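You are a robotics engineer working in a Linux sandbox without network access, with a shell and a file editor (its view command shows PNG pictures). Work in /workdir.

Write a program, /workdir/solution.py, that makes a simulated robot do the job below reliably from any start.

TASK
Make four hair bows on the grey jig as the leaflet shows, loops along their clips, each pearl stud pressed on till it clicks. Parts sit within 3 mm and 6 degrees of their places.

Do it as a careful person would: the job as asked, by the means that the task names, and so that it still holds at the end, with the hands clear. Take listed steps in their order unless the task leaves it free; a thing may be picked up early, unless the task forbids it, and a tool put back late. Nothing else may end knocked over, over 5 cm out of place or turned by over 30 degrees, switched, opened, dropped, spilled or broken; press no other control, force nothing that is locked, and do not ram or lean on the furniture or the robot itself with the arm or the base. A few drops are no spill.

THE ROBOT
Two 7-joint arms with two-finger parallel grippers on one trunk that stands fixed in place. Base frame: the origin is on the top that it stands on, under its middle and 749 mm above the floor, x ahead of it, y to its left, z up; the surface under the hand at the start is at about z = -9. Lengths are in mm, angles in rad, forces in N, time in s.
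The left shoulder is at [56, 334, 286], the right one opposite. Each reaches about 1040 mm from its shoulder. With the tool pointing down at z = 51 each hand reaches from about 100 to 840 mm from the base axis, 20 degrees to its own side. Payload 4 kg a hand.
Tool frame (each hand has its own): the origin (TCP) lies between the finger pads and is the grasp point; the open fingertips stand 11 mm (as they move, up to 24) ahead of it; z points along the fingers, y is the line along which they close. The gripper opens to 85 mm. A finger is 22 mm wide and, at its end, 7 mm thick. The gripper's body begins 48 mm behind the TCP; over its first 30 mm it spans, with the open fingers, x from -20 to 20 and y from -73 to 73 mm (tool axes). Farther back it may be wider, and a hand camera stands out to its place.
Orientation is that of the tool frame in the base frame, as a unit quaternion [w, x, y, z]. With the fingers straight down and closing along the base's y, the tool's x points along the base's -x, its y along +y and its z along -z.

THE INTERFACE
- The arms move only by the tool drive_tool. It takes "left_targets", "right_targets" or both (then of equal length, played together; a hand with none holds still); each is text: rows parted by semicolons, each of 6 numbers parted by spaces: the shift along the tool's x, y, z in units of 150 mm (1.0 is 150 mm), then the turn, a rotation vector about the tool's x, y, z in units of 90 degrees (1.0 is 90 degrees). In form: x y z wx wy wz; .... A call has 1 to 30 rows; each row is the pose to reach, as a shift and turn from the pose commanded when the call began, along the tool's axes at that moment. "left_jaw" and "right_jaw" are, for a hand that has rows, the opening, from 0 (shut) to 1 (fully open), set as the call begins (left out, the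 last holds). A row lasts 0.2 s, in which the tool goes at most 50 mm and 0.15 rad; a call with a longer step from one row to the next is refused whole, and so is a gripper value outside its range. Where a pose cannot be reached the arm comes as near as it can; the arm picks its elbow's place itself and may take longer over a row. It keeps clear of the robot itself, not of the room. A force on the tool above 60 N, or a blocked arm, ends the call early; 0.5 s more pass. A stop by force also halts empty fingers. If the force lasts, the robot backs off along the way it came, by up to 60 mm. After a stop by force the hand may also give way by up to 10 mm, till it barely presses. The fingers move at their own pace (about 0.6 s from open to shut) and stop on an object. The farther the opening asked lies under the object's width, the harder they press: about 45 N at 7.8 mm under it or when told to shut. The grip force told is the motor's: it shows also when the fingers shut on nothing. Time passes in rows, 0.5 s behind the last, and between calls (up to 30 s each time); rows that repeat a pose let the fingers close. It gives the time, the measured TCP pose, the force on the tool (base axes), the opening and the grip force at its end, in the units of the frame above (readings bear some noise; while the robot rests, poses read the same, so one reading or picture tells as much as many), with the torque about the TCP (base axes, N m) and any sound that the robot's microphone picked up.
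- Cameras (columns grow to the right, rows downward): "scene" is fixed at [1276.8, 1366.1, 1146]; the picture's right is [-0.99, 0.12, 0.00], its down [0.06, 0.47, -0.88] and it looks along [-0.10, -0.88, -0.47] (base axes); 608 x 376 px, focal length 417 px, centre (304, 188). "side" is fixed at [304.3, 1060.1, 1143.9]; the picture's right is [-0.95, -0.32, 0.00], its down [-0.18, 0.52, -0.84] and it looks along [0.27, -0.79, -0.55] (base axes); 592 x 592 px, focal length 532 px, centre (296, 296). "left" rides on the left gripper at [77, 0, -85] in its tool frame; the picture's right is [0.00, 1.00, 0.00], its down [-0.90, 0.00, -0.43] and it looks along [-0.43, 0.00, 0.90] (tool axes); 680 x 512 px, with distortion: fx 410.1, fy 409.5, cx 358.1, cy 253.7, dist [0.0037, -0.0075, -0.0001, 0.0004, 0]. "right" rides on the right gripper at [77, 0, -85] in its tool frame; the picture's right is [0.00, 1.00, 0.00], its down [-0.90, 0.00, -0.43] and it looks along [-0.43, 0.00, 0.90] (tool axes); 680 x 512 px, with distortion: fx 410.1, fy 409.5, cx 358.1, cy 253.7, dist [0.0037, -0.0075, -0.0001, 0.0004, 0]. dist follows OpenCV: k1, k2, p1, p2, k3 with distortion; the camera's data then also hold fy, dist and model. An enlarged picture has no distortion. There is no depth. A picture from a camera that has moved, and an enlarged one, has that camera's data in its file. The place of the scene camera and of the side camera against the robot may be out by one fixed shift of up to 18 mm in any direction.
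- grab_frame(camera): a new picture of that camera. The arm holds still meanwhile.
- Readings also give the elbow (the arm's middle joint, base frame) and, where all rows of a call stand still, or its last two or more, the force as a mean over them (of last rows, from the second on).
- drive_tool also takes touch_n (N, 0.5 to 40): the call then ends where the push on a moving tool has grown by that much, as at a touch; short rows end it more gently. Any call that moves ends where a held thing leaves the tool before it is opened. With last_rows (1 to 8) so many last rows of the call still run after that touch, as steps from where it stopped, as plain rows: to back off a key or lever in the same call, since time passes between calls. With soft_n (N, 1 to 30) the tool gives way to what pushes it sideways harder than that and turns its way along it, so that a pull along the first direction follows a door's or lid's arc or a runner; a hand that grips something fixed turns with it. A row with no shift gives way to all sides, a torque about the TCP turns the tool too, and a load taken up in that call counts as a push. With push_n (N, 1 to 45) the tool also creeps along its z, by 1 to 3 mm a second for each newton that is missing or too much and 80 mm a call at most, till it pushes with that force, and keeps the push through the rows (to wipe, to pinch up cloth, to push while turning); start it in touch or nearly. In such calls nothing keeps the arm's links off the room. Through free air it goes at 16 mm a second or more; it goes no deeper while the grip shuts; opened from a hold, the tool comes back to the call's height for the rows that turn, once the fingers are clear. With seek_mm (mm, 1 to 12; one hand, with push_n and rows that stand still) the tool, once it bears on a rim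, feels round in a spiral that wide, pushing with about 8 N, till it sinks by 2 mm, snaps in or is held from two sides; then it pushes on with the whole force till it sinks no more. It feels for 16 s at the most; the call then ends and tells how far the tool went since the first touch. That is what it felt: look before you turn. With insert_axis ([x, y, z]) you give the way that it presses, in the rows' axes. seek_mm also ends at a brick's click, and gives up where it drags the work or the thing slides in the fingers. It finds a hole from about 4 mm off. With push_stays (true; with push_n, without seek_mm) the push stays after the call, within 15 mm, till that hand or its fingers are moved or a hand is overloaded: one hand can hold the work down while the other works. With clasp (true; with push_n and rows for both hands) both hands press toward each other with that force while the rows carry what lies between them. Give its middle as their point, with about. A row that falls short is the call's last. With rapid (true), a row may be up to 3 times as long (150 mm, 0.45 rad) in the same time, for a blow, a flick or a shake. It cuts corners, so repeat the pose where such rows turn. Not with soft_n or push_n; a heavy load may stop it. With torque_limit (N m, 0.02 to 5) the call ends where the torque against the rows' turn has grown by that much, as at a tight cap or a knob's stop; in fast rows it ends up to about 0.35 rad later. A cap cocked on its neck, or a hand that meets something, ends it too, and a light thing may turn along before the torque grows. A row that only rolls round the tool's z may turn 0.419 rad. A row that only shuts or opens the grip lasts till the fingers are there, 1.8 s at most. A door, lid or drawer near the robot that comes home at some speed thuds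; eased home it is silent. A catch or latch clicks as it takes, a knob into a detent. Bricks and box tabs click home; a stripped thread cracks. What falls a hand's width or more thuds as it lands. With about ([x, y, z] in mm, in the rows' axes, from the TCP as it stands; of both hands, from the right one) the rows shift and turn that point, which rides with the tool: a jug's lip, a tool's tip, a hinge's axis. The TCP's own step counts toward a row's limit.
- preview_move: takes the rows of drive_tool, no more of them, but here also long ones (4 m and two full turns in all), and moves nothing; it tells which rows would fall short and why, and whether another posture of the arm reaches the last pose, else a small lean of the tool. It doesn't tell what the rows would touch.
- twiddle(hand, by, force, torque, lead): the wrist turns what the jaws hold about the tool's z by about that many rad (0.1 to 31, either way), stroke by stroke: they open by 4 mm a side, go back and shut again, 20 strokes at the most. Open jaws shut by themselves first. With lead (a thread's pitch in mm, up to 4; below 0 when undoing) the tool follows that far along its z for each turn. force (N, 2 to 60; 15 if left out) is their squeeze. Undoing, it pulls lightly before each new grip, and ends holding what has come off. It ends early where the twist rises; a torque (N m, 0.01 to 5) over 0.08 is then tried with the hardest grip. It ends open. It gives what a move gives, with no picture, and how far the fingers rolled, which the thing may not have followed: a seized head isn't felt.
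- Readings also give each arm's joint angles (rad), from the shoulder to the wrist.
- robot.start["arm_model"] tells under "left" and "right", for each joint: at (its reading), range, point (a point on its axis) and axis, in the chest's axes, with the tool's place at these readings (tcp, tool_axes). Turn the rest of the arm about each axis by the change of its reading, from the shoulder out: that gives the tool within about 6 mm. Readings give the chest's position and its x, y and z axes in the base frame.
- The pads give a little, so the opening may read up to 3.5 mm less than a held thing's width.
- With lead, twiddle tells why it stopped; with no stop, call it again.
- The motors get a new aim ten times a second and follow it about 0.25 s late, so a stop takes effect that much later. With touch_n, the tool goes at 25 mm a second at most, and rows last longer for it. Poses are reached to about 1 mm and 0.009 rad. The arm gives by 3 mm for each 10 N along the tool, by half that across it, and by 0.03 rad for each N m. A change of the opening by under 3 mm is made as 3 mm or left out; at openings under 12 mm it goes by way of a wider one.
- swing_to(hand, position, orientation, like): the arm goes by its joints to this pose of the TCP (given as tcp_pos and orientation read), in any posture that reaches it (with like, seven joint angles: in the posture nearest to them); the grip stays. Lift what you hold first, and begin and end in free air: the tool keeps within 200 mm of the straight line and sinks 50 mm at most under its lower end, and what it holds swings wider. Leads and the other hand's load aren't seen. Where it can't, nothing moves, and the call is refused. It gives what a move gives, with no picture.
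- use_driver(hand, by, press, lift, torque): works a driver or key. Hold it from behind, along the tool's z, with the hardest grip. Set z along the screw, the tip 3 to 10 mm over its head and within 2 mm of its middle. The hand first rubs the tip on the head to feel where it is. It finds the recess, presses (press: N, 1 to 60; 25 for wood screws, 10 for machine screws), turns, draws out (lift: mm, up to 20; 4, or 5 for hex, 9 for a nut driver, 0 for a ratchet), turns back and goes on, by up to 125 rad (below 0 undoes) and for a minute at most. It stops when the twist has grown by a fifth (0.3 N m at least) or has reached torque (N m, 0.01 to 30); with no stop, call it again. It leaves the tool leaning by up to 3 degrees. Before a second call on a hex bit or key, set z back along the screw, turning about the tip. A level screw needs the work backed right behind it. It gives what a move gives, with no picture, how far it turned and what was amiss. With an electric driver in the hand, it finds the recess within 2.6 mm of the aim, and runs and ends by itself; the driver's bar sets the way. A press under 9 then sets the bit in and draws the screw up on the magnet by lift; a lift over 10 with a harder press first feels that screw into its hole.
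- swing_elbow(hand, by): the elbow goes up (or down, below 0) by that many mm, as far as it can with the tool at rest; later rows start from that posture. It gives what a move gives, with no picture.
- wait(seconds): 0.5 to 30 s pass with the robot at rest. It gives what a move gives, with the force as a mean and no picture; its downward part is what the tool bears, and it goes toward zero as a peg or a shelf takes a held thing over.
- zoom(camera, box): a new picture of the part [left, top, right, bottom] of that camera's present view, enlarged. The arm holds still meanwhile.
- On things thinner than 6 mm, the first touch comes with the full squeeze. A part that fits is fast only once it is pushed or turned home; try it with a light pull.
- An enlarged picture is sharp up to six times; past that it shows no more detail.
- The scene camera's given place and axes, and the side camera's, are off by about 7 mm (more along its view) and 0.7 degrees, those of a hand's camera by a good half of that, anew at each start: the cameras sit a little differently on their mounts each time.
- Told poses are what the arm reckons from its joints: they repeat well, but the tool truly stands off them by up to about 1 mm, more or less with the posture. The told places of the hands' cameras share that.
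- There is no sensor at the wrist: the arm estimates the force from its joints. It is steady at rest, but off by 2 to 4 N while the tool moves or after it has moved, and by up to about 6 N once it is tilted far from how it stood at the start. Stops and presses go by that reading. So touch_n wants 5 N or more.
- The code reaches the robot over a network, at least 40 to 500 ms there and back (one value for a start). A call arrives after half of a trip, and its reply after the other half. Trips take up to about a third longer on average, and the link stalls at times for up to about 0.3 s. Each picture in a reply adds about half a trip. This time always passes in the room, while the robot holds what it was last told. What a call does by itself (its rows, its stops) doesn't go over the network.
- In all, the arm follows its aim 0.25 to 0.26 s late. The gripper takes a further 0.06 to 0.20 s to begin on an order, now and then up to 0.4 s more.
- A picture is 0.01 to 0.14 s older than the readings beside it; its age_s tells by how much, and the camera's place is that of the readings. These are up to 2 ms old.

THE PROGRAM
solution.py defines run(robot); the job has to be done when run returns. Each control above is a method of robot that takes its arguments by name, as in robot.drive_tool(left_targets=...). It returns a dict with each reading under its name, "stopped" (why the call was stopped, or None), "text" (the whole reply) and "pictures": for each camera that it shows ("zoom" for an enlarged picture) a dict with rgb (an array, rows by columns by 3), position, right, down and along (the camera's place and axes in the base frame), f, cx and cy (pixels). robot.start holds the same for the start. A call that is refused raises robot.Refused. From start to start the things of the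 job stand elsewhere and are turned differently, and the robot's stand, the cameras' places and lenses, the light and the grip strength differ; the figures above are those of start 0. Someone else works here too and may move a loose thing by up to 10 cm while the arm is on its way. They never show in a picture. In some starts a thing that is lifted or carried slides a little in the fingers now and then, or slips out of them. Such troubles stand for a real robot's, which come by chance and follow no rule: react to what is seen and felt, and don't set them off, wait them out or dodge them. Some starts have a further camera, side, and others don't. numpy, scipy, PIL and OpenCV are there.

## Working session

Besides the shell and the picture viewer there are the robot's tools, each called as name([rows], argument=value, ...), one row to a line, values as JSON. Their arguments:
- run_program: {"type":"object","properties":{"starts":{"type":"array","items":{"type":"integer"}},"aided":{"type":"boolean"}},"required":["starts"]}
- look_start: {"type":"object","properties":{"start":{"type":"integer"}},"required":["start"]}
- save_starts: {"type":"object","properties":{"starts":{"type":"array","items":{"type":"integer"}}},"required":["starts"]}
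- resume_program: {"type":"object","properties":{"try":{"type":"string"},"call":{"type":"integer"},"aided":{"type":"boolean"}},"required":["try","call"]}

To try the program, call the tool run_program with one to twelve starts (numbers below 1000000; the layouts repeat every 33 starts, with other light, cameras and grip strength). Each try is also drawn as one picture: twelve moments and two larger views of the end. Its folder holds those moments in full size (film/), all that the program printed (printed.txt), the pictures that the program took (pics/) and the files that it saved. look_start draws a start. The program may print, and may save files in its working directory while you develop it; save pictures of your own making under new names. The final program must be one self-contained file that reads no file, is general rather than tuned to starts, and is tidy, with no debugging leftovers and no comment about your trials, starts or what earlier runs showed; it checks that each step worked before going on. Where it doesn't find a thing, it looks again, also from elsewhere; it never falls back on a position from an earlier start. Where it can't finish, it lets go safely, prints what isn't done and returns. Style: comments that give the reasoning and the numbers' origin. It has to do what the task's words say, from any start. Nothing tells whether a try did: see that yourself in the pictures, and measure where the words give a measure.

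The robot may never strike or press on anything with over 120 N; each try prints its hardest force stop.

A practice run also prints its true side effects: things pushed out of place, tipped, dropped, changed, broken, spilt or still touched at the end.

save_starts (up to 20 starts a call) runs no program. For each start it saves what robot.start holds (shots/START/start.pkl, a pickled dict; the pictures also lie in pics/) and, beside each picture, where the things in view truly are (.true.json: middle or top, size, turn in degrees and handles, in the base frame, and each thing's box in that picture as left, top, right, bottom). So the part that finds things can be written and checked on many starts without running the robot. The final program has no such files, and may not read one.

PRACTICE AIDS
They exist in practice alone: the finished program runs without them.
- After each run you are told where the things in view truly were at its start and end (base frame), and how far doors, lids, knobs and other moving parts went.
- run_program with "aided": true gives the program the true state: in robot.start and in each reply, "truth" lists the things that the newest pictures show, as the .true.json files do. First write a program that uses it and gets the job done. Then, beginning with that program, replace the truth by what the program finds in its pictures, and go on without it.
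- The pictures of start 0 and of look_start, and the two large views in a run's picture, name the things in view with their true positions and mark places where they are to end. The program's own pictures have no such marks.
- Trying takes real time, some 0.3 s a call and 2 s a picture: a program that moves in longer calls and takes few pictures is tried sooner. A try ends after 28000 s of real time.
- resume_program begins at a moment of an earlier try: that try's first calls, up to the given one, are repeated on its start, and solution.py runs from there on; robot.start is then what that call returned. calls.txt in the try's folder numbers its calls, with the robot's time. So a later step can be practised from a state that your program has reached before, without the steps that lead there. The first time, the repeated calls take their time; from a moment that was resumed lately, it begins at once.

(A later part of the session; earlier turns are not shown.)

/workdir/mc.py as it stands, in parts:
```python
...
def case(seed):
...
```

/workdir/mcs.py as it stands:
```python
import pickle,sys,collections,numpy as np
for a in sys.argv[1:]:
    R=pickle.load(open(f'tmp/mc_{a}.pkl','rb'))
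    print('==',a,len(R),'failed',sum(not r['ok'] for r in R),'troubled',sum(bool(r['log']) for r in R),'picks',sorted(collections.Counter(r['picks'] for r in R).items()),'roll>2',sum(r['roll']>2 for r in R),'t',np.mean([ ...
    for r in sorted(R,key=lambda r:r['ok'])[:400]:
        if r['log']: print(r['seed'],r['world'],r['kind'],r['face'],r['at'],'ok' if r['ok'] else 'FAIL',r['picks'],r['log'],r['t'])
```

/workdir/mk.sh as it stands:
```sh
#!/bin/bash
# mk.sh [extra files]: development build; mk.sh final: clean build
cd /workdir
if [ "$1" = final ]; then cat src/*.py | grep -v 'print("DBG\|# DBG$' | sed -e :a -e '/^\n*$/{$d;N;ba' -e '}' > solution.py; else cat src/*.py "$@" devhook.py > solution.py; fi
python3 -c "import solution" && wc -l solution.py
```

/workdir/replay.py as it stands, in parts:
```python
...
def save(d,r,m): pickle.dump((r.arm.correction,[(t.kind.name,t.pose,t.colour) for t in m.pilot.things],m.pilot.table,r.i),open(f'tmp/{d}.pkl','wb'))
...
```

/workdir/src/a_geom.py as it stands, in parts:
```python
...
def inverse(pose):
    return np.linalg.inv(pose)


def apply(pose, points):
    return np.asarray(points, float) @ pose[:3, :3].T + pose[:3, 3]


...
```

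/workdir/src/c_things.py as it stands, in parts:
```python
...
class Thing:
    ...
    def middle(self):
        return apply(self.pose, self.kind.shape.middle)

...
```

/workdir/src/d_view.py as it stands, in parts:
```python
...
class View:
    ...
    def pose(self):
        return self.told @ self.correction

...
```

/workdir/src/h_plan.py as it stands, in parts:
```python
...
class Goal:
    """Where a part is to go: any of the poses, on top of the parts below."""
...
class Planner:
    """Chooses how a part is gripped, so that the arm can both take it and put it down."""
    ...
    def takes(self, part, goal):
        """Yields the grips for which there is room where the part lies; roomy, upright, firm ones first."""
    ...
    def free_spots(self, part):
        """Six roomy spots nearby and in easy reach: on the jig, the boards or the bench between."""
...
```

```bash
cd /workdir && export OMP_NUM_THREADS=1 && cat > t32.py <<'EOF'
from mc import *
import mc
_s=Planner.stopover
def st(s,part,goal):
    print('part',part.middle.round(1),part.pose[:3,2],'table',s.pilot.table)
    for t in s.pilot.things:
        if t is not part:
            d=cdist(apply(t.pose,t.kind.shape.surface),apply(part.pose,part.kind.shape.surface)).min()
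            if d<45: print(t.kind.name,round(d,1),apply(inverse(t.pose),part.middle).round(1),(inverse(t.pose)@part.pose)[:3,2])
    print('spots',len(s.free_spots(part)),[any(s.takes(part,Goal([part.pose],rough=r))) for r in (0,1)])
    return _s(s,part,goal)
Planner.stopover=st;mc.SETBACKS=int(sys.argv[2])
print(case(int(sys.argv[1])))
EOF
python t32.py 967 1
```

```text
part [358.5  43.3   0. ] [ 0.71 -0.7   0.  ] table -7.962258037255626
jig 1.6 [129.2 -16.8  -8. ] [-1.   -0.02 -0.  ]
board 2.4 [ -11.4 -135.5    7.8] [-0.01 -1.   -0.  ]
clip 41.5 [71.2 21.2 -8. ] [-1.   -0.02  0.  ]
large loop 31.1 [ 71.2  21.2 -20.7] [-1.   -0.02  0.  ]
spots 6 [False, False]
{'seed': 967, 'world': 106, 'kind': 'stud', 'face': 1, 'at': array([359.,  43.,   0.]), 'ok': False, 'picks': 0, 'log': {"the fingers can't get at it": 1}, 'roll': np.float64(0.3), 't': 36}
```

```bash
cd /workdir && ./mk.sh final && awk 'length>110' solution.py; grep -c DBG solution.py; cp solution.py old/final_b.py; rm -rf old/src_034; cp -r src old/src_034; python -m pyflakes solution.py 2>/dev/null; tail -15 solution.py
```

```text
1972 solution.py
0
        else:
            print("All four bows are made.")


def run(robot):
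    maker, idle = Maker(Arm(robot, "right")), Arm(robot, "left")
    maker.pilot.things.append(Thing(COLUMN, frame(idle.shoulder * (1, 1, 0))))
    with maker.noting("Parking the left arm"):   # the right one reaches all things, and needs the room
        idle.swing(tool_pose(idle.shoulder + 400 * towards(60 * DEG) + 80 * UP, -120 * DEG))
    for turn in (0, 20, -20):
        with maker.noting("Looking round"):
            maker.prepare(turn)
            break
    maker.work()
    maker.finish()
```

run_program(starts=[20,21,22,23,24,25,26,27,28,29,30,31])

```text
start 20: the program ran to its end; ended at 1000 s after 885 calls; force stops 0; side effects: none; picture: runs/034_start20/film.png
truly, at the start (base frame, mm): bow jig middle [425.0, -54.0, 6.0], turned 128.0 degrees; bow clip middle [599.0, -391.0, 24.0], turned -68.0 degrees; large ribbon loop middle [623.0, -207.0, 9.0], turned 123.0 degrees; small ribbon loop middle [421.0, 248.0, 0.0], turned -104.0 degrees; bow clip middle [645.0, -336.0, 24.0], turned 127.0 degrees; large ribbon loop middle [670.0, -173.0, 9.0], turned 125.0 degrees; small ribbon loop middle [231.0, 99.0, 8.0], turned 130.0 degrees; bow clip middle [692.0, -301.0, 24.0], turned 125.0 degrees; large ribbon loop middle [530.0, -275.0, 9.0], turned 127.0 degrees; small ribbon loop middle [339.0, 229.0, 8.0], turned 102.0 degrees; bow clip middle [739.0, -267.0, 24.0], turned 123.0 degrees; large ribbon loop middle [576.0, -241.0, 9.0], turned 129.0 degrees; small ribbon loop middle [299.0, 166.0, 8.0], turned -168.0 degrees; pearl stud middle [295.0, 263.0, 11.0], turned -128.0 degrees; pearl stud middle [250.0, 207.0, 11.0], turned -92.0 degrees; pearl stud middle [205.0, 235.0, 11.0], turned 26.0 degrees
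truly, at the end (base frame, mm): bow jig middle [425.0, -54.0, 6.0], turned 128.0 degrees; bow clip middle [431.0, -123.0, 32.0], turned -52.0 degrees; large ribbon loop middle [492.0, -76.0, 29.0], turned 128.0 degrees; small ribbon loop middle [491.0, -76.0, 39.0], turned 129.0 degrees; bow clip middle [359.0, -32.0, 32.0], turned 128.0 degrees; large ribbon loop middle [418.0, 16.0, 29.0], turned -52.0 degrees; small ribbon loop middle [418.0, 16.0, 39.0], turned 128.0 degrees; bow clip middle [418.0, 16.0, 32.0], turned 128.0 degrees; large ribbon loop middle [431.0, -124.0, 29.0], turned 129.0 degrees; small ribbon loop middle [431.0, -123.0, 39.0], turned -52.0 degrees; bow clip middle [491.0, -76.0, 32.0], turned 128.0 degrees; large ribbon loop middle [360.0, -32.0, 29.0], turned -52.0 degrees; small ribbon loop middle [360.0, -32.0, 39.0], turned -51.0 degrees; pearl stud middle [418.0, 16.0, 53.0], turned -149.0 degrees; pearl stud middle [359.0, -32.0, 53.0], turned -114.0 degrees; pearl stud middle [491.0, -76.0, 53.0], turned -25.0 degrees
All four bows are made.

start 21: the program ran to its end; ended at 1027 s after 925 calls; force stops 0; side effects: none; picture: runs/034_start21/film.png
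truly, at the start (base frame, mm): bow jig middle [424.0, -25.0, 3.0], turned 129.0 degrees; bow clip middle [492.0, -389.0, 13.0], turned 161.0 degrees; large ribbon loop middle [627.0, -176.0, 6.0], turned -58.0 degrees; small ribbon loop middle [204.0, 243.0, 5.0], turned -146.0 degrees; bow clip middle [652.0, -271.0, 21.0], turned 89.0 degrees; large ribbon loop middle [660.0, -126.0, 6.0], turned 132.0 degrees; small ribbon loop middle [228.0, 125.0, 5.0], turned 131.0 degrees; bow clip middle [696.0, -251.0, 21.0], turned 132.0 degrees; large ribbon loop middle [532.0, -244.0, 6.0], turned 134.0 degrees; small ribbon loop middle [390.0, 215.0, 5.0], turned 122.0 degrees; bow clip middle [739.0, -212.0, 21.0], turned 130.0 degrees; large ribbon loop middle [574.0, -205.0, 6.0], turned 136.0 degrees; small ribbon loop middle [350.0, 163.0, 5.0], turned -104.0 degrees; pearl stud middle [283.0, 119.0, 8.0], turned 55.0 degrees; pearl stud middle [395.0, 294.0, 0.0], turned -111.0 degrees; pearl stud middle [438.0, 253.0, 0.0], turned 22.0 degrees
truly, at the end (base frame, mm): bow jig middle [424.0, -25.0, 3.0], turned 129.0 degrees; bow clip middle [431.0, -94.0, 29.0], turned 129.0 degrees; large ribbon loop middle [491.0, -46.0, 26.0], turned -50.0 degrees; small ribbon loop middle [491.0, -45.0, 36.0], turned 127.0 degrees; bow clip middle [359.0, -4.0, 29.0], turned 129.0 degrees; large ribbon loop middle [417.0, 44.0, 26.0], turned -51.0 degrees; small ribbon loop middle [417.0, 45.0, 36.0], turned 132.0 degrees; bow clip middle [417.0, 44.0, 29.0], turned 129.0 degrees; large ribbon loop middle [432.0, -94.0, 26.0], turned 129.0 degrees; small ribbon loop middle [431.0, -94.0, 36.0], turned -51.0 degrees; bow clip middle [491.0, -46.0, 29.0], turned 129.0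 degrees; large ribbon loop middle [359.0, -4.0, 26.0], turned -51.0 degrees; small ribbon loop middle [359.0, -4.0, 36.0], turned -50.0 degrees; pearl stud middle [359.0, -4.0, 50.0], turned 34.0 degrees; pearl stud middle [491.0, -46.0, 50.0], turned -132.0 degrees; pearl stud middle [431.0, -94.0, 50.0], turned 58.0 degrees
The large loop for bow 1: it isn't under the fingers
All four bows are made.

start 22: the program ran to its end; ended at 1195 s after 975 calls; force stops 0; side effects: none; picture: runs/034_start22/film.png
truly, at the start (base frame, mm): bow jig middle [424.0, -41.0, 4.0], turned 133.0 degrees; bow clip middle [643.0, -343.0, 22.0], turned 133.0 degrees; large ribbon loop middle [657.0, -178.0, 7.0], turned 127.0 degrees; small ribbon loop middle [284.0, 134.0, 7.0], turned 138.0 degrees; bow clip middle [772.0, -267.0, 22.0], turned -94.0 degrees; large ribbon loop middle [701.0, -141.0, 7.0], turned 129.0 degrees; small ribbon loop middle [218.0, 95.0, 7.0], turned 135.0 degrees; bow clip middle [699.0, -252.0, 22.0], turned 96.0 degrees; large ribbon loop middle [548.0, -417.0, -1.0], turned -3.0 degrees; small ribbon loop middle [393.0, 262.0, -1.0], turned 0.0 degrees; bow clip middle [562.0, -105.0, 1.0], turned -140.0 degrees; large ribbon loop middle [594.0, -240.0, 7.0], turned -72.0 degrees; small ribbon loop middle [351.0, 307.0, -1.0], turned -147.0 degrees; pearl stud middle [246.0, 116.0, 9.0], turned 50.0 degrees; pearl stud middle [227.0, 220.0, 9.0], turned 54.0 degrees; pearl stud middle [280.0, 193.0, 9.0], turned -50.0 degrees
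truly, at the end (base frame, mm): bow jig middle [424.0, -41.0, 4.0], turned 133.0 degrees; bow clip middle [492.0, -57.0, 30.0], turned 133.0 degrees; large ribbon loop middle [492.0, -57.0, 27.0], turned 133.0 degrees; small ribbon loop middle [492.0, -57.0, 38.0], turned -46.0 degrees; bow clip middle [437.0, -109.0, 30.0], turned -47.0 degrees; large ribbon loop middle [413.0, 28.0, 27.0], turned -47.0 degrees; small ribbon loop middle [413.0, 28.0, 38.0], turned 133.0 degrees; bow clip middle [412.0, 28.0, 30.0], turned 133.0 degrees; large ribbon loop middle [437.0, -109.0, 27.0], turned -47.0 degrees; small ribbon loop middle [437.0, -109.0, 38.0], turned -46.0 degrees; bow clip middle [357.0, -24.0, 30.0], turned -47.0 degrees; large ribbon loop middle [357.0, -24.0, 27.0], turned 133.0 degrees; small ribbon loop middle [357.0, -24.0, 38.0], turned -47.0 degrees; pearl stud middle [357.0, -24.0, 51.0], turned 33.0 degrees; pearl stud middle [437.0, -109.0, 51.0], turned 15.0 degrees; pearl stud middle [412.0, 28.0, 51.0], turned -67.0 degrees
All four bows are made.

start 23: the program ran to its end; ended at 1494 s after 964 calls; force stops 0; side effects: none; picture: runs/034_start23/film.png
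truly, at the start (base frame, mm): bow jig middle [494.0, -49.0, 8.0], turned 135.0 degrees; bow clip middle [636.0, -283.0, 26.0], turned -31.0 degrees; large ribbon loop middle [728.0, -190.0, 11.0], turned 137.0 degrees; small ribbon loop middle [325.0, 122.0, 10.0], turned 140.0 degrees; bow clip middle [730.0, -55.0, 18.0], turned 11.0 degrees; large ribbon loop middle [768.0, -317.0, 11.0], turned 61.0 degrees; small ribbon loop middle [284.0, 81.0, 10.0], turned 137.0 degrees; bow clip middle [788.0, -167.0, 26.0], turned -15.0 degrees; large ribbon loop middle [583.0, -365.0, 3.0], turned -82.0 degrees; small ribbon loop middle [388.0, 228.0, 10.0], turned 166.0 degrees; bow clip middle [855.0, -221.0, 26.0], turned 137.0 degrees; large ribbon loop middle [691.0, -235.0, 11.0], turned 143.0 degrees; small ribbon loop middle [366.0, 163.0, 10.0], turned 131.0 degrees; pearl stud middle [451.0, 249.0, 5.0], turned -28.0 degrees; pearl stud middle [277.0, 173.0, 13.0], turned -146.0 degrees; pearl stud middle [286.0, 251.0, 13.0], turned 150.0 degrees
truly, at the end (base frame, mm): bow jig middle [494.0, -49.0, 8.0], turned 135.0 degrees; bow clip middle [481.0, 19.0, 34.0], turned -45.0 degrees; large ribbon loop middle [562.0, -64.0, 31.0], turned 135.0 degrees; small ribbon loop middle [562.0, -64.0, 41.0], turned -46.0 degrees; bow clip middle [427.0, -34.0, 34.0], turned -45.0 degrees; large ribbon loop middle [481.0, 19.0, 31.0], turned -46.0 degrees; small ribbon loop middle [480.0, 19.0, 41.0], turned -44.0 degrees; bow clip middle [562.0, -63.0, 34.0], turned -45.0 degrees; large ribbon loop middle [509.0, -116.0, 31.0], turned -45.0 degrees; small ribbon loop middle [509.0, -117.0, 41.0], turned 133.0 degrees; bow clip middle [509.0, -117.0, 34.0],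 turned 135.0 degrees; large ribbon loop middle [426.0, -35.0, 31.0], turned 135.0 degrees; small ribbon loop middle [426.0, -35.0, 41.0], turned -47.0 degrees; pearl stud middle [481.0, 19.0, 54.0], turned -42.0 degrees; pearl stud middle [562.0, -63.0, 54.0], turned 170.0 degrees; pearl stud middle [427.0, -34.0, 54.0], turned 160.0 degrees
All four bows are made.

start 24: the program ran to its end; ended at 1315 s after 1011 calls; force stops 0; side effects: none; picture: runs/034_start24/film.png
truly, at the start (base frame, mm): bow jig middle [445.0, -91.0, 2.0], turned 142.0 degrees; bow clip middle [611.0, -466.0, 12.0], turned 154.0 degrees; large ribbon loop middle [704.0, -206.0, 5.0], turned 134.0 degrees; small ribbon loop middle [312.0, 144.0, 4.0], turned 146.0 degrees; bow clip middle [760.0, -319.0, 20.0], turned -99.0 degrees; large ribbon loop middle [714.0, -144.0, 5.0], turned 145.0 degrees; small ribbon loop middle [227.0, 3.0, 4.0], turned 148.0 degrees; bow clip middle [778.0, -258.0, 20.0], turned 145.0 degrees; large ribbon loop middle [602.0, -277.0, 5.0], turned -40.0 degrees; small ribbon loop middle [350.0, 213.0, -4.0], turned -138.0 degrees; bow clip middle [801.0, -184.0, 20.0], turned -44.0 degrees; large ribbon loop middle [649.0, -240.0, 5.0], turned 149.0 degrees; small ribbon loop middle [232.0, 212.0, 4.0], turned 64.0 degrees; pearl stud middle [285.0, 203.0, 7.0], turned 131.0 degrees; pearl stud middle [279.0, 117.0, 7.0], turned -4.0 degrees; bow leaflet middle [329.0, -299.0, 124.0], turned 141.0 degrees
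truly, at the end (base frame, mm): bow jig middle [445.0, -91.0, 2.0], turned 142.0 degrees; bow clip middle [468.0, -157.0, 28.0], turned 142.0 degrees; large ribbon loop middle [516.0, -97.0, 25.0], turned 142.0 degrees; small ribbon loop middle [515.0, -97.0, 35.0], turned -39.0 degrees; bow clip middle [515.0, -97.0, 28.0], turned -38.0 degrees; large ribbon loop middle [424.0, -25.0, 25.0], turned 142.0 degrees; small ribbon loop middle [424.0, -25.0, 35.0], turned -40.0 degrees; bow clip middle [424.0, -26.0, 28.0], turned 142.0 degrees; large ribbon loop middle [469.0, -157.0, 25.0], turned -38.0 degrees; small ribbon loop middle [468.0, -157.0, 35.0], turned 141.0 degrees; bow clip middle [377.0, -85.0, 28.0], turned 142.0 degrees; large ribbon loop middle [376.0, -85.0, 25.0], turned 142.0 degrees; small ribbon loop middle [377.0, -85.0, 35.0], turned -36.0 degrees; pearl stud middle [468.0, -157.0, 49.0], turned -136.0 degrees; pearl stud middle [515.0, -97.0, 49.0], turned 92.0 degrees; pearl stud middle [377.0, -85.0, 49.0], turned -13.0 degrees
All four bows are made.

start 25: the program ran to its end; ended at 967 s after 885 calls; force stops 0; side effects: none; picture: runs/034_start25/film.png
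truly, at the start (base frame, mm): bow jig middle [461.0, -65.0, 2.0], turned 31.0 degrees; bow clip middle [506.0, -478.0, 12.0], turned 180.0 degrees; large ribbon loop middle [622.0, -204.0, 5.0], turned 124.0 degrees; small ribbon loop middle [167.0, 163.0, 5.0], turned 2.0 degrees; bow clip middle [651.0, -309.0, 20.0], turned 148.0 degrees; large ribbon loop middle [669.0, -169.0, 5.0], turned 126.0 degrees; small ribbon loop middle [240.0, 72.0, 4.0], turned 129.0 degrees; bow clip middle [702.0, -316.0, 20.0], turned -59.0 degrees; large ribbon loop middle [478.0, -340.0, -3.0], turned -139.0 degrees; small ribbon loop middle [429.0, 235.0, -4.0], turned 134.0 degrees; bow clip middle [778.0, -230.0, 12.0], turned -58.0 degrees; large ribbon loop middle [559.0, -244.0, 5.0], turned 154.0 degrees; small ribbon loop middle [303.0, 114.0, 4.0], turned 85.0 degrees; pearl stud middle [332.0, 236.0, 7.0], turned -4.0 degrees; pearl stud middle [226.0, 131.0, 7.0], turned 142.0 degrees; pearl stud middle [259.0, 156.0, 7.0], turned -125.0 degrees
truly, at the end (base frame, mm): bow jig middle [461.0, -65.0, 2.0], turned 31.0 degrees; bow clip middle [392.0, -63.0, 28.0], turned -149.0 degrees; large ribbon loop middle [432.0, -128.0, 25.0], turned -149.0 degrees; small ribbon loop middle [431.0, -128.0, 35.0], turned 31.0 degrees; bow clip middle [491.0, -2.0, 28.0], turned -149.0 degrees; large ribbon loop middle [530.0, -66.0, 25.0], turned -149.0 degrees; small ribbon loop middle [529.0, -67.0, 35.0], turned 29.0 degrees; bow clip middle [431.0, -128.0, 28.0], turned 31.0 degrees; large ribbon loop middle [392.0, -63.0, 25.0], turned -149.0 degrees; small ribbon loop middle [392.0, -63.0, 35.0], turned 31.0 degrees; bow clip middle [530.0, -67.0, 28.0], turned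 31.0 degrees; large ribbon loop middle [491.0, -3.0, 25.0], turned -149.0 degrees; small ribbon loop middle [491.0, -2.0, 35.0], turned 30.0 degrees; pearl stud middle [392.0, -63.0, 48.0], turned -33.0 degrees; pearl stud middle [431.0, -128.0, 48.0], turned 83.0 degrees; pearl stud middle [530.0, -67.0, 48.0], turned -155.0 degrees
All four bows are made.

start 26: the program ran to its end; ended at 1407 s after 1021 calls; force stops 0; side effects: none; picture: runs/034_start26/film.png
truly, at the start (base frame, mm): bow jig middle [408.0, -75.0, 4.0], turned 134.0 degrees; bow clip middle [501.0, -463.0, 14.0], turned -94.0 degrees; large ribbon loop middle [640.0, -217.0, 7.0], turned 138.0 degrees; small ribbon loop middle [200.0, 204.0, 7.0], turned 139.0 degrees; bow clip middle [666.0, -341.0, 22.0], turned 140.0 degrees; large ribbon loop middle [677.0, -172.0, 7.0], turned 140.0 degrees; small ribbon loop middle [220.0, 50.0, 7.0], turned 136.0 degrees; bow clip middle [703.0, -293.0, 22.0], turned -60.0 degrees; large ribbon loop middle [566.0, -306.0, 7.0], turned 142.0 degrees; small ribbon loop middle [370.0, 166.0, 7.0], turned -44.0 degrees; bow clip middle [746.0, -245.0, 22.0], turned -65.0 degrees; large ribbon loop middle [603.0, -262.0, 7.0], turned 144.0 degrees; small ribbon loop middle [248.0, 106.0, 7.0], turned 58.0 degrees; bow leaflet middle [216.0, -194.0, 126.0], turned 135.0 degrees; clip parts board middle [656.0, -268.0, 0.0], turned 141.0 degrees; stud parts board middle [251.0, 142.0, 0.0], turned 134.0 degrees
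truly, at the end (base frame, mm): bow jig middle [408.0, -75.0, 4.0], turned 134.0 degrees; bow clip middle [422.0, -143.0, 30.0], turned -46.0 degrees; large ribbon loop middle [476.0, -92.0, 27.0], turned 134.0 degrees; small ribbon loop middle [476.0, -92.0, 38.0], turned -46.0 degrees; bow clip middle [341.0, -59.0, 30.0], turned 134.0 degrees; large ribbon loop middle [396.0, -6.0, 27.0], turned -46.0 degrees; small ribbon loop middle [397.0, -6.0, 38.0], turned 134.0 degrees; bow clip middle [396.0, -6.0, 30.0], turned -46.0 degrees; large ribbon loop middle [422.0, -143.0, 27.0], turned 134.0 degrees; small ribbon loop middle [422.0, -143.0, 38.0], turned 133.0 degrees; bow clip middle [476.0, -91.0, 30.0], turned -46.0 degrees; large ribbon loop middle [342.0, -59.0, 27.0], turned -47.0 degrees; small ribbon loop middle [341.0, -59.0, 38.0], turned 132.0 degrees; pearl stud middle [476.0, -91.0, 51.0], turned -159.0 degrees; pearl stud middle [396.0, -6.0, 51.0], turned 134.0 degrees; pearl stud middle [422.0, -143.0, 51.0], turned 26.0 degrees
All four bows are made.

start 27: the program ran to its end; ended at 1175 s after 1032 calls; force stops 0; side effects: none; picture: runs/034_start27/film.png
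truly, at the start (base frame, mm): bow jig middle [537.0, -143.0, 4.0], turned 95.0 degrees; bow clip middle [341.0, -530.0, 14.0], turned -177.0 degrees; large ribbon loop middle [738.0, -544.0, -1.0], turned -120.0 degrees; small ribbon loop middle [517.0, 54.0, 6.0], turned 120.0 degrees; bow clip middle [571.0, -497.0, 22.0], turned 94.0 degrees; large ribbon loop middle [680.0, -374.0, 7.0], turned 92.0 degrees; small ribbon loop middle [452.0, 92.0, 6.0], turned 97.0 degrees; bow clip middle [629.0, -494.0, 22.0], turned 92.0 degrees; large ribbon loop middle [524.0, -484.0, 7.0], turned -92.0 degrees; small ribbon loop middle [610.0, 230.0, 6.0], turned -54.0 degrees; bow clip middle [681.0, -450.0, 22.0], turned -180.0 degrees; large ribbon loop middle [564.0, -380.0, 7.0], turned 96.0 degrees; small ribbon loop middle [568.0, 103.0, 6.0], turned 91.0 degrees; pearl stud middle [516.0, 113.0, 9.0], turned 95.0 degrees; pearl stud middle [602.0, 159.0, 9.0], turned -61.0 degrees; pearl stud middle [681.0, 185.0, 1.0], turned 167.0 degrees
truly, at the end (base frame, mm): bow jig middle [537.0, -143.0, 4.0], turned 95.0 degrees; bow clip middle [505.0, -204.0, 30.0], turned -85.0 degrees; large ribbon loop middle [581.0, -198.0, 27.0], turned -84.0 degrees; small ribbon loop middle [581.0, -198.0, 37.0], turned 95.0 degrees; bow clip middle [571.0, -81.0, 30.0], turned 95.0 degrees; large ribbon loop middle [571.0, -81.0, 27.0], turned -85.0 degrees; small ribbon loop middle [571.0, -81.0, 37.0], turned 93.0 degrees; bow clip middle [580.0, -197.0, 30.0], turned 95.0 degrees; large ribbon loop middle [505.0, -203.0, 27.0], turned 95.0 degrees; small ribbon loop middle [505.0, -203.0, 37.0], turned -85.0 degrees; bow clip middle [495.0, -88.0, 30.0], turned -85.0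 degrees; large ribbon loop middle [495.0, -88.0, 27.0], turned -85.0 degrees; small ribbon loop middle [495.0, -88.0, 37.0], turned 96.0 degrees; pearl stud middle [495.0, -88.0, 50.0], turned 69.0 degrees; pearl stud middle [571.0, -81.0, 50.0], turned -86.0 degrees; pearl stud middle [505.0, -204.0, 50.0], turned -165.0 degrees
The large loop for bow 4: stopped in row 5 (right hand): the held thing left the tool; the commanded pose is now the measured one
All four bows are made.

start 28: the program ran to its end; ended at 1043 s after 941 calls; force stops 0; side effects: none; picture: runs/034_start28/film.png
truly, at the start (base frame, mm): bow jig middle [411.0, -17.0, 7.0], turned 131.0 degrees; bow clip middle [472.0, -383.0, 17.0], turned 15.0 degrees; large ribbon loop middle [634.0, -152.0, 10.0], turned 142.0 degrees; small ribbon loop middle [237.0, 168.0, 9.0], turned 134.0 degrees; bow clip middle [661.0, -252.0, 25.0], turned 55.0 degrees; large ribbon loop middle [667.0, -105.0, 10.0], turned 144.0 degrees; small ribbon loop middle [192.0, 131.0, 9.0], turned 131.0 degrees; bow clip middle [696.0, -288.0, 25.0], turned -33.0 degrees; large ribbon loop middle [568.0, -248.0, 10.0], turned 146.0 degrees; small ribbon loop middle [422.0, 256.0, 1.0], turned -22.0 degrees; bow clip middle [723.0, -199.0, 25.0], turned -90.0 degrees; large ribbon loop middle [601.0, -200.0, 10.0], turned 148.0 degrees; small ribbon loop middle [140.0, 199.0, 9.0], turned -92.0 degrees; pearl stud middle [198.0, 276.0, 12.0], turned -44.0 degrees; pearl stud middle [322.0, 265.0, 12.0], turned 113.0 degrees; pearl stud middle [368.0, 292.0, 4.0], turned 59.0 degrees
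truly, at the end (base frame, mm): bow jig middle [411.0, -17.0, 7.0], turned 131.0 degrees; bow clip middle [344.0, 2.0, 33.0], turned 131.0 degrees; large ribbon loop middle [478.0, -36.0, 30.0], turned 132.0 degrees; small ribbon loop middle [479.0, -35.0, 40.0], turned -48.0 degrees; bow clip middle [401.0, 53.0, 33.0], turned 131.0 degrees; large ribbon loop middle [401.0, 53.0, 30.0], turned -48.0 degrees; small ribbon loop middle [401.0, 53.0, 40.0], turned 131.0 degrees; bow clip middle [421.0, -85.0, 33.0], turned -49.0 degrees; large ribbon loop middle [422.0, -85.0, 30.0], turned 132.0 degrees; small ribbon loop middle [422.0, -85.0, 40.0], turned -48.0 degrees; bow clip middle [478.0, -35.0, 33.0], turned -49.0 degrees; large ribbon loop middle [345.0, 2.0, 30.0], turned -49.0 degrees; small ribbon loop middle [344.0, 2.0, 40.0], turned -49.0 degrees; pearl stud middle [421.0, -85.0, 53.0], turned -91.0 degrees; pearl stud middle [344.0, 2.0, 53.0], turned 94.0 degrees; pearl stud middle [401.0, 53.0, 53.0], turned 41.0 degrees
The small loop for bow 4: it isn't under the fingers
All four bows are made.

start 29: the program ran to its end; ended at 1033 s after 950 calls; force stops 0; side effects: none; picture: runs/034_start29/film.png
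truly, at the start (base frame, mm): bow jig middle [455.0, -64.0, 2.0], turned 135.0 degrees; bow clip middle [608.0, -441.0, 12.0], turned -55.0 degrees; large ribbon loop middle [684.0, -196.0, 5.0], turned 133.0 degrees; small ribbon loop middle [327.0, 229.0, 4.0], turned -145.0 degrees; bow clip middle [757.0, -316.0, 20.0], turned -65.0 degrees; large ribbon loop middle [724.0, -154.0, 5.0], turned 135.0 degrees; small ribbon loop middle [246.0, 67.0, 4.0], turned 137.0 degrees; bow clip middle [751.0, -249.0, 20.0], turned 67.0 degrees; large ribbon loop middle [603.0, -280.0, 5.0], turned 137.0 degrees; small ribbon loop middle [339.0, 105.0, 4.0], turned -8.0 degrees; bow clip middle [801.0, -205.0, 20.0], turned 153.0 degrees; large ribbon loop middle [644.0, -238.0, 5.0], turned 139.0 degrees; small ribbon loop middle [398.0, 261.0, -4.0], turned 95.0 degrees; bow leaflet middle [332.0, -291.0, 124.0], turned 132.0 degrees; stud parts board middle [277.0, 160.0, -3.0], turned 135.0 degrees; clip parts board middle [696.0, -248.0, -3.0], turned 136.0 degrees
truly, at the end (base frame, mm): bow jig middle [455.0, -64.0, 2.0], turned 135.0 degrees; bow clip middle [469.0, -132.0, 28.0], turned -45.0 degrees; large ribbon loop middle [523.0, -78.0, 25.0], turned 134.0 degrees; small ribbon loop middle [523.0, -77.0, 35.0], turned 135.0 degrees; bow clip middle [523.0, -78.0, 28.0], turned -45.0 degrees; large ribbon loop middle [442.0, 4.0, 25.0], turned 134.0 degrees; small ribbon loop middle [443.0, 5.0, 35.0], turned -44.0 degrees; bow clip middle [388.0, -48.0, 28.0], turned 135.0 degrees; large ribbon loop middle [469.0, -132.0, 25.0], turned 134.0 degrees; small ribbon loop middle [469.0, -131.0, 35.0], turned -46.0 degrees; bow clip middle [442.0, 4.0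, 28.0], turned 135.0 degrees; large ribbon loop middle [388.0, -48.0, 25.0], turned 135.0 degrees; small ribbon loop middle [388.0, -48.0, 35.0], turned -46.0 degrees; pearl stud middle [469.0, -132.0, 48.0], turned 62.0 degrees; pearl stud middle [388.0, -48.0, 48.0], turned 165.0 degrees; pearl stud middle [442.0, 4.0, 48.0], turned -126.0 degrees
truly, parts that move: pink ribbon drawer slides from 0 (shut) to 117 (open) mm: 0 at the start, 0 to 0 on the way, 0 at the end
The stud for bow 3: it isn't under the fingers
All four bows are made.

start 30: the program ran to its end; ended at 1140 s after 866 calls; force stops 0; side effects: none; picture: runs/034_start30/film.png
truly, at the start (base frame, mm): bow jig middle [451.0, -88.0, 9.0], turned 140.0 degrees; bow clip middle [684.0, -327.0, 27.0], turned -36.0 degrees; large ribbon loop middle [687.0, -186.0, 12.0], turned 150.0 degrees; small ribbon loop middle [150.0, 61.0, 12.0], turned 145.0 degrees; bow clip middle [740.0, -288.0, 27.0], turned -110.0 degrees; large ribbon loop middle [713.0, -134.0, 12.0], turned 152.0 degrees; small ribbon loop middle [226.0, 19.0, 12.0], turned 142.0 degrees; bow clip middle [768.0, -244.0, 27.0], turned 156.0 degrees; large ribbon loop middle [529.0, -451.0, 4.0], turned -148.0 degrees; small ribbon loop middle [360.0, 222.0, 4.0], turned -55.0 degrees; bow clip middle [806.0, -202.0, 27.0], turned 179.0 degrees; large ribbon loop middle [660.0, -238.0, 12.0], turned 156.0 degrees; small ribbon loop middle [301.0, 108.0, 12.0], turned 136.0 degrees; pearl stud middle [359.0, 162.0, 14.0], turned 175.0 degrees; pearl stud middle [285.0, 210.0, 14.0], turned 135.0 degrees; bow leaflet middle [296.0, -274.0, 131.0], turned 132.0 degrees
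truly, at the end (base frame, mm): bow jig middle [451.0, -88.0, 9.0], turned 140.0 degrees; bow clip middle [382.0, -79.0, 35.0], turned -40.0 degrees; large ribbon loop middle [521.0, -96.0, 32.0], turned 140.0 degrees; small ribbon loop middle [520.0, -95.0, 43.0], turned -42.0 degrees; bow clip middle [520.0, -96.0, 35.0], turned -40.0 degrees; large ribbon loop middle [432.0, -21.0, 32.0], turned 139.0 degrees; small ribbon loop middle [431.0, -21.0, 43.0], turned -41.0 degrees; bow clip middle [431.0, -21.0, 35.0], turned 140.0 degrees; large ribbon loop middle [472.0, -155.0, 32.0], turned 141.0 degrees; small ribbon loop middle [472.0, -155.0, 43.0], turned 140.0 degrees; bow clip middle [471.0, -154.0, 35.0], turned 140.0 degrees; large ribbon loop middle [383.0, -80.0, 32.0], turned 141.0 degrees; small ribbon loop middle [382.0, -79.0, 43.0], turned -40.0 degrees; pearl stud middle [382.0, -79.0, 56.0], turned 165.0 degrees; pearl stud middle [471.0, -154.0, 56.0], turned -68.0 degrees; pearl stud middle [520.0, -96.0, 56.0], turned 169.0 degrees
All four bows are made.

start 31: the program ran to its end; ended at 1116 s after 928 calls; force stops 0; side effects: none; picture: runs/034_start31/film.png
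truly, at the start (base frame, mm): bow jig middle [431.0, 6.0, 3.0], turned 52.0 degrees; bow clip middle [562.0, -460.0, 13.0], turned 78.0 degrees; large ribbon loop middle [659.0, -177.0, 6.0], turned 135.0 degrees; small ribbon loop middle [253.0, 134.0, 6.0], turned 143.0 degrees; bow clip middle [706.0, -299.0, 21.0], turned 139.0 degrees; large ribbon loop middle [698.0, -134.0, 6.0], turned 137.0 degrees; small ribbon loop middle [214.0, 91.0, 6.0], turned 140.0 degrees; bow clip middle [734.0, -236.0, 21.0], turned -166.0 degrees; large ribbon loop middle [581.0, -263.0, 6.0], turned 139.0 degrees; small ribbon loop middle [312.0, 243.0, 6.0], turned -173.0 degrees; bow clip middle [665.0, -44.0, 13.0], turned 165.0 degrees; large ribbon loop middle [620.0, -220.0, 6.0], turned 141.0 degrees; small ribbon loop middle [292.0, 177.0, 6.0], turned 134.0 degrees; pearl stud middle [335.0, 320.0, 0.0], turned -6.0 degrees; bow leaflet middle [270.0, -239.0, 125.0], turned 131.0 degrees; stud parts board middle [239.0, 186.0, -1.0], turned 138.0 degrees
truly, at the end (base frame, mm): bow jig middle [431.0, 6.0, 3.0], turned 52.0 degrees; bow clip middle [365.0, -15.0, 29.0], turned 52.0 degrees; large ribbon loop middle [425.0, -62.0, 26.0], turned -127.0 degrees; small ribbon loop middle [425.0, -62.0, 37.0], turned 50.0 degrees; bow clip middle [425.0, -62.0, 29.0], turned -128.0 degrees; large ribbon loop middle [496.0, 28.0, 26.0], turned -128.0 degrees; small ribbon loop middle [496.0, 28.0, 37.0], turned 52.0 degrees; bow clip middle [496.0, 29.0, 29.0], turned -128.0 degrees; large ribbon loop middle [365.0, -15.0, 26.0], turned -128.0 degrees; small ribbon loop middle [365.0, -15.0, 37.0], turned -128.0 degrees; bow clip middle [437.0, 76.0, 29.0], turned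 -128.0 degrees; large ribbon loop middle [437.0, 76.0, 26.0], turned -128.0 degrees; small ribbon loop middle [437.0, 76.0, 37.0], turned 52.0 degrees; pearl stud middle [425.0, -62.0, 50.0], turned 38.0 degrees; pearl stud middle [365.0, -15.0, 50.0], turned 122.0 degrees; pearl stud middle [437.0, 76.0, 50.0], turned -127.0 degrees
All four bows are made.
```

```bash
cd /workdir && ls runs/034_start20/film | tail -4; python - <<'EOF'
from PIL import Image, ImageDraw
for name,starts in (('a',range(20,26)),('b',range(26,32))):
    M=Image.new('RGB',(531*3,400*2))
    for k,s in enumerate(starts):
        im=Image.open(f'runs/034_start{s}/film.png').convert('RGB');w,h=im.size
        c=im.crop((694,h-400,1225,h));ImageDraw.Draw(c).text((5,5),str(s),fill=(255,0,0))
        M.paste(c,(531*(k%3),400*(k//3)))
    M.save(f'tmp/end_{name}.png')
import glob
M=Image.new('RGB',(420*4,420*3))
for k,s in enumerate(range(20,32)):
    f=sorted(glob.glob(f'runs/034_start{s}/pics/*zoom*.png'),key=lambda f:int(f.split('/')[-1].split('_')[0]))[-1]
    im=Image.open(f).convert('RGB');im.thumbnail((420,420));ImageDraw.Draw(im).text((5,5),str(s),fill=(255,0,0));M.paste(im,(420*(k%4),420*(k//4)))
M.save('tmp/end_z.png')
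EOF
python mcs.py a b
```

```text
08_590s.png
09_731s.png
10_859s.png
11_1000s.png
== a 267 failed 0 troubled 0 picks [(1, 66), (2, 89), (3, 97), (4, 14), (5, 1)] roll>2 0 t 14.4
== b 304 failed 2 troubled 2 picks [(0, 2), (1, 96), (2, 89), (3, 104), (4, 13)] roll>2 0 t 12.8
967 106 stud 1 [359.  43.   0.] FAIL 0 {"the fingers can't get at it": 5} 59
988 85 stud 1 [347. 128.   2.] FAIL 0 {"the fingers can't get at it": 5} 77
```

View /workdir/tmp/end_z.png

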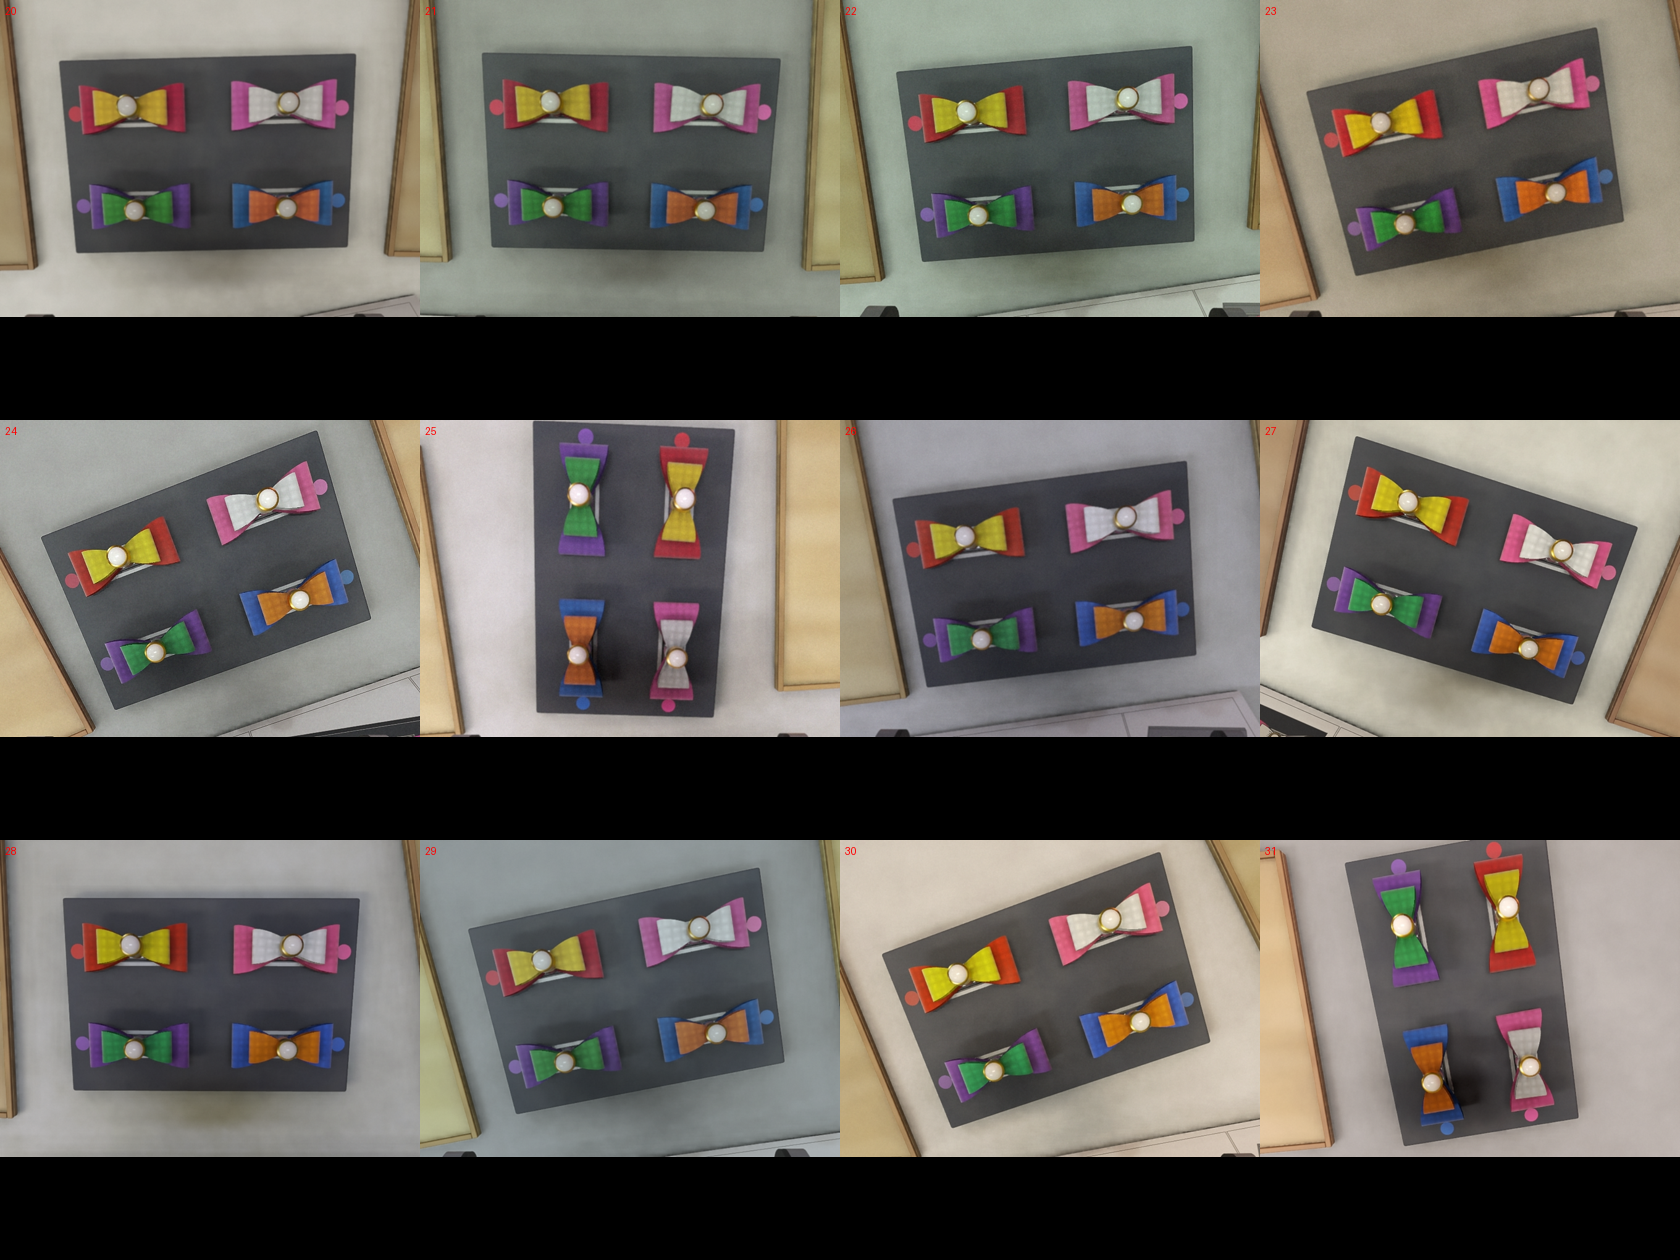

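```bash
cd /workdir && pkill -f mc.py; ls runs/034_start20; head -3 runs/034_start20/calls.txt | cut -c1-200; for s in $(seq 20 31); do echo -n "$s: "; grep -c -i -E "snap|click" runs/034_start$s/calls.txt | tr '\n' ' '; grep -c -i "thud" runs/034_start$s/calls.txt | tr '\n' ' '; cat runs/034_start$s/printed.txt | wc -l; done
```

```text
calls.txt
film
film.png
pics
printed.txt
solution.py
1 8.1 s swing_to
2 9.6 s drive_tool
3 17.2 s swing_to
20: 0 0 1
21: 0 0 2
22: 0 0 1
23: 0 0 1
24: 0 0 1
25: 0 0 1
26: 0 0 1
27: 0 0 2
28: 0 0 2
29: 0 0 2
30: 0 0 1
31: 0 0 1
```

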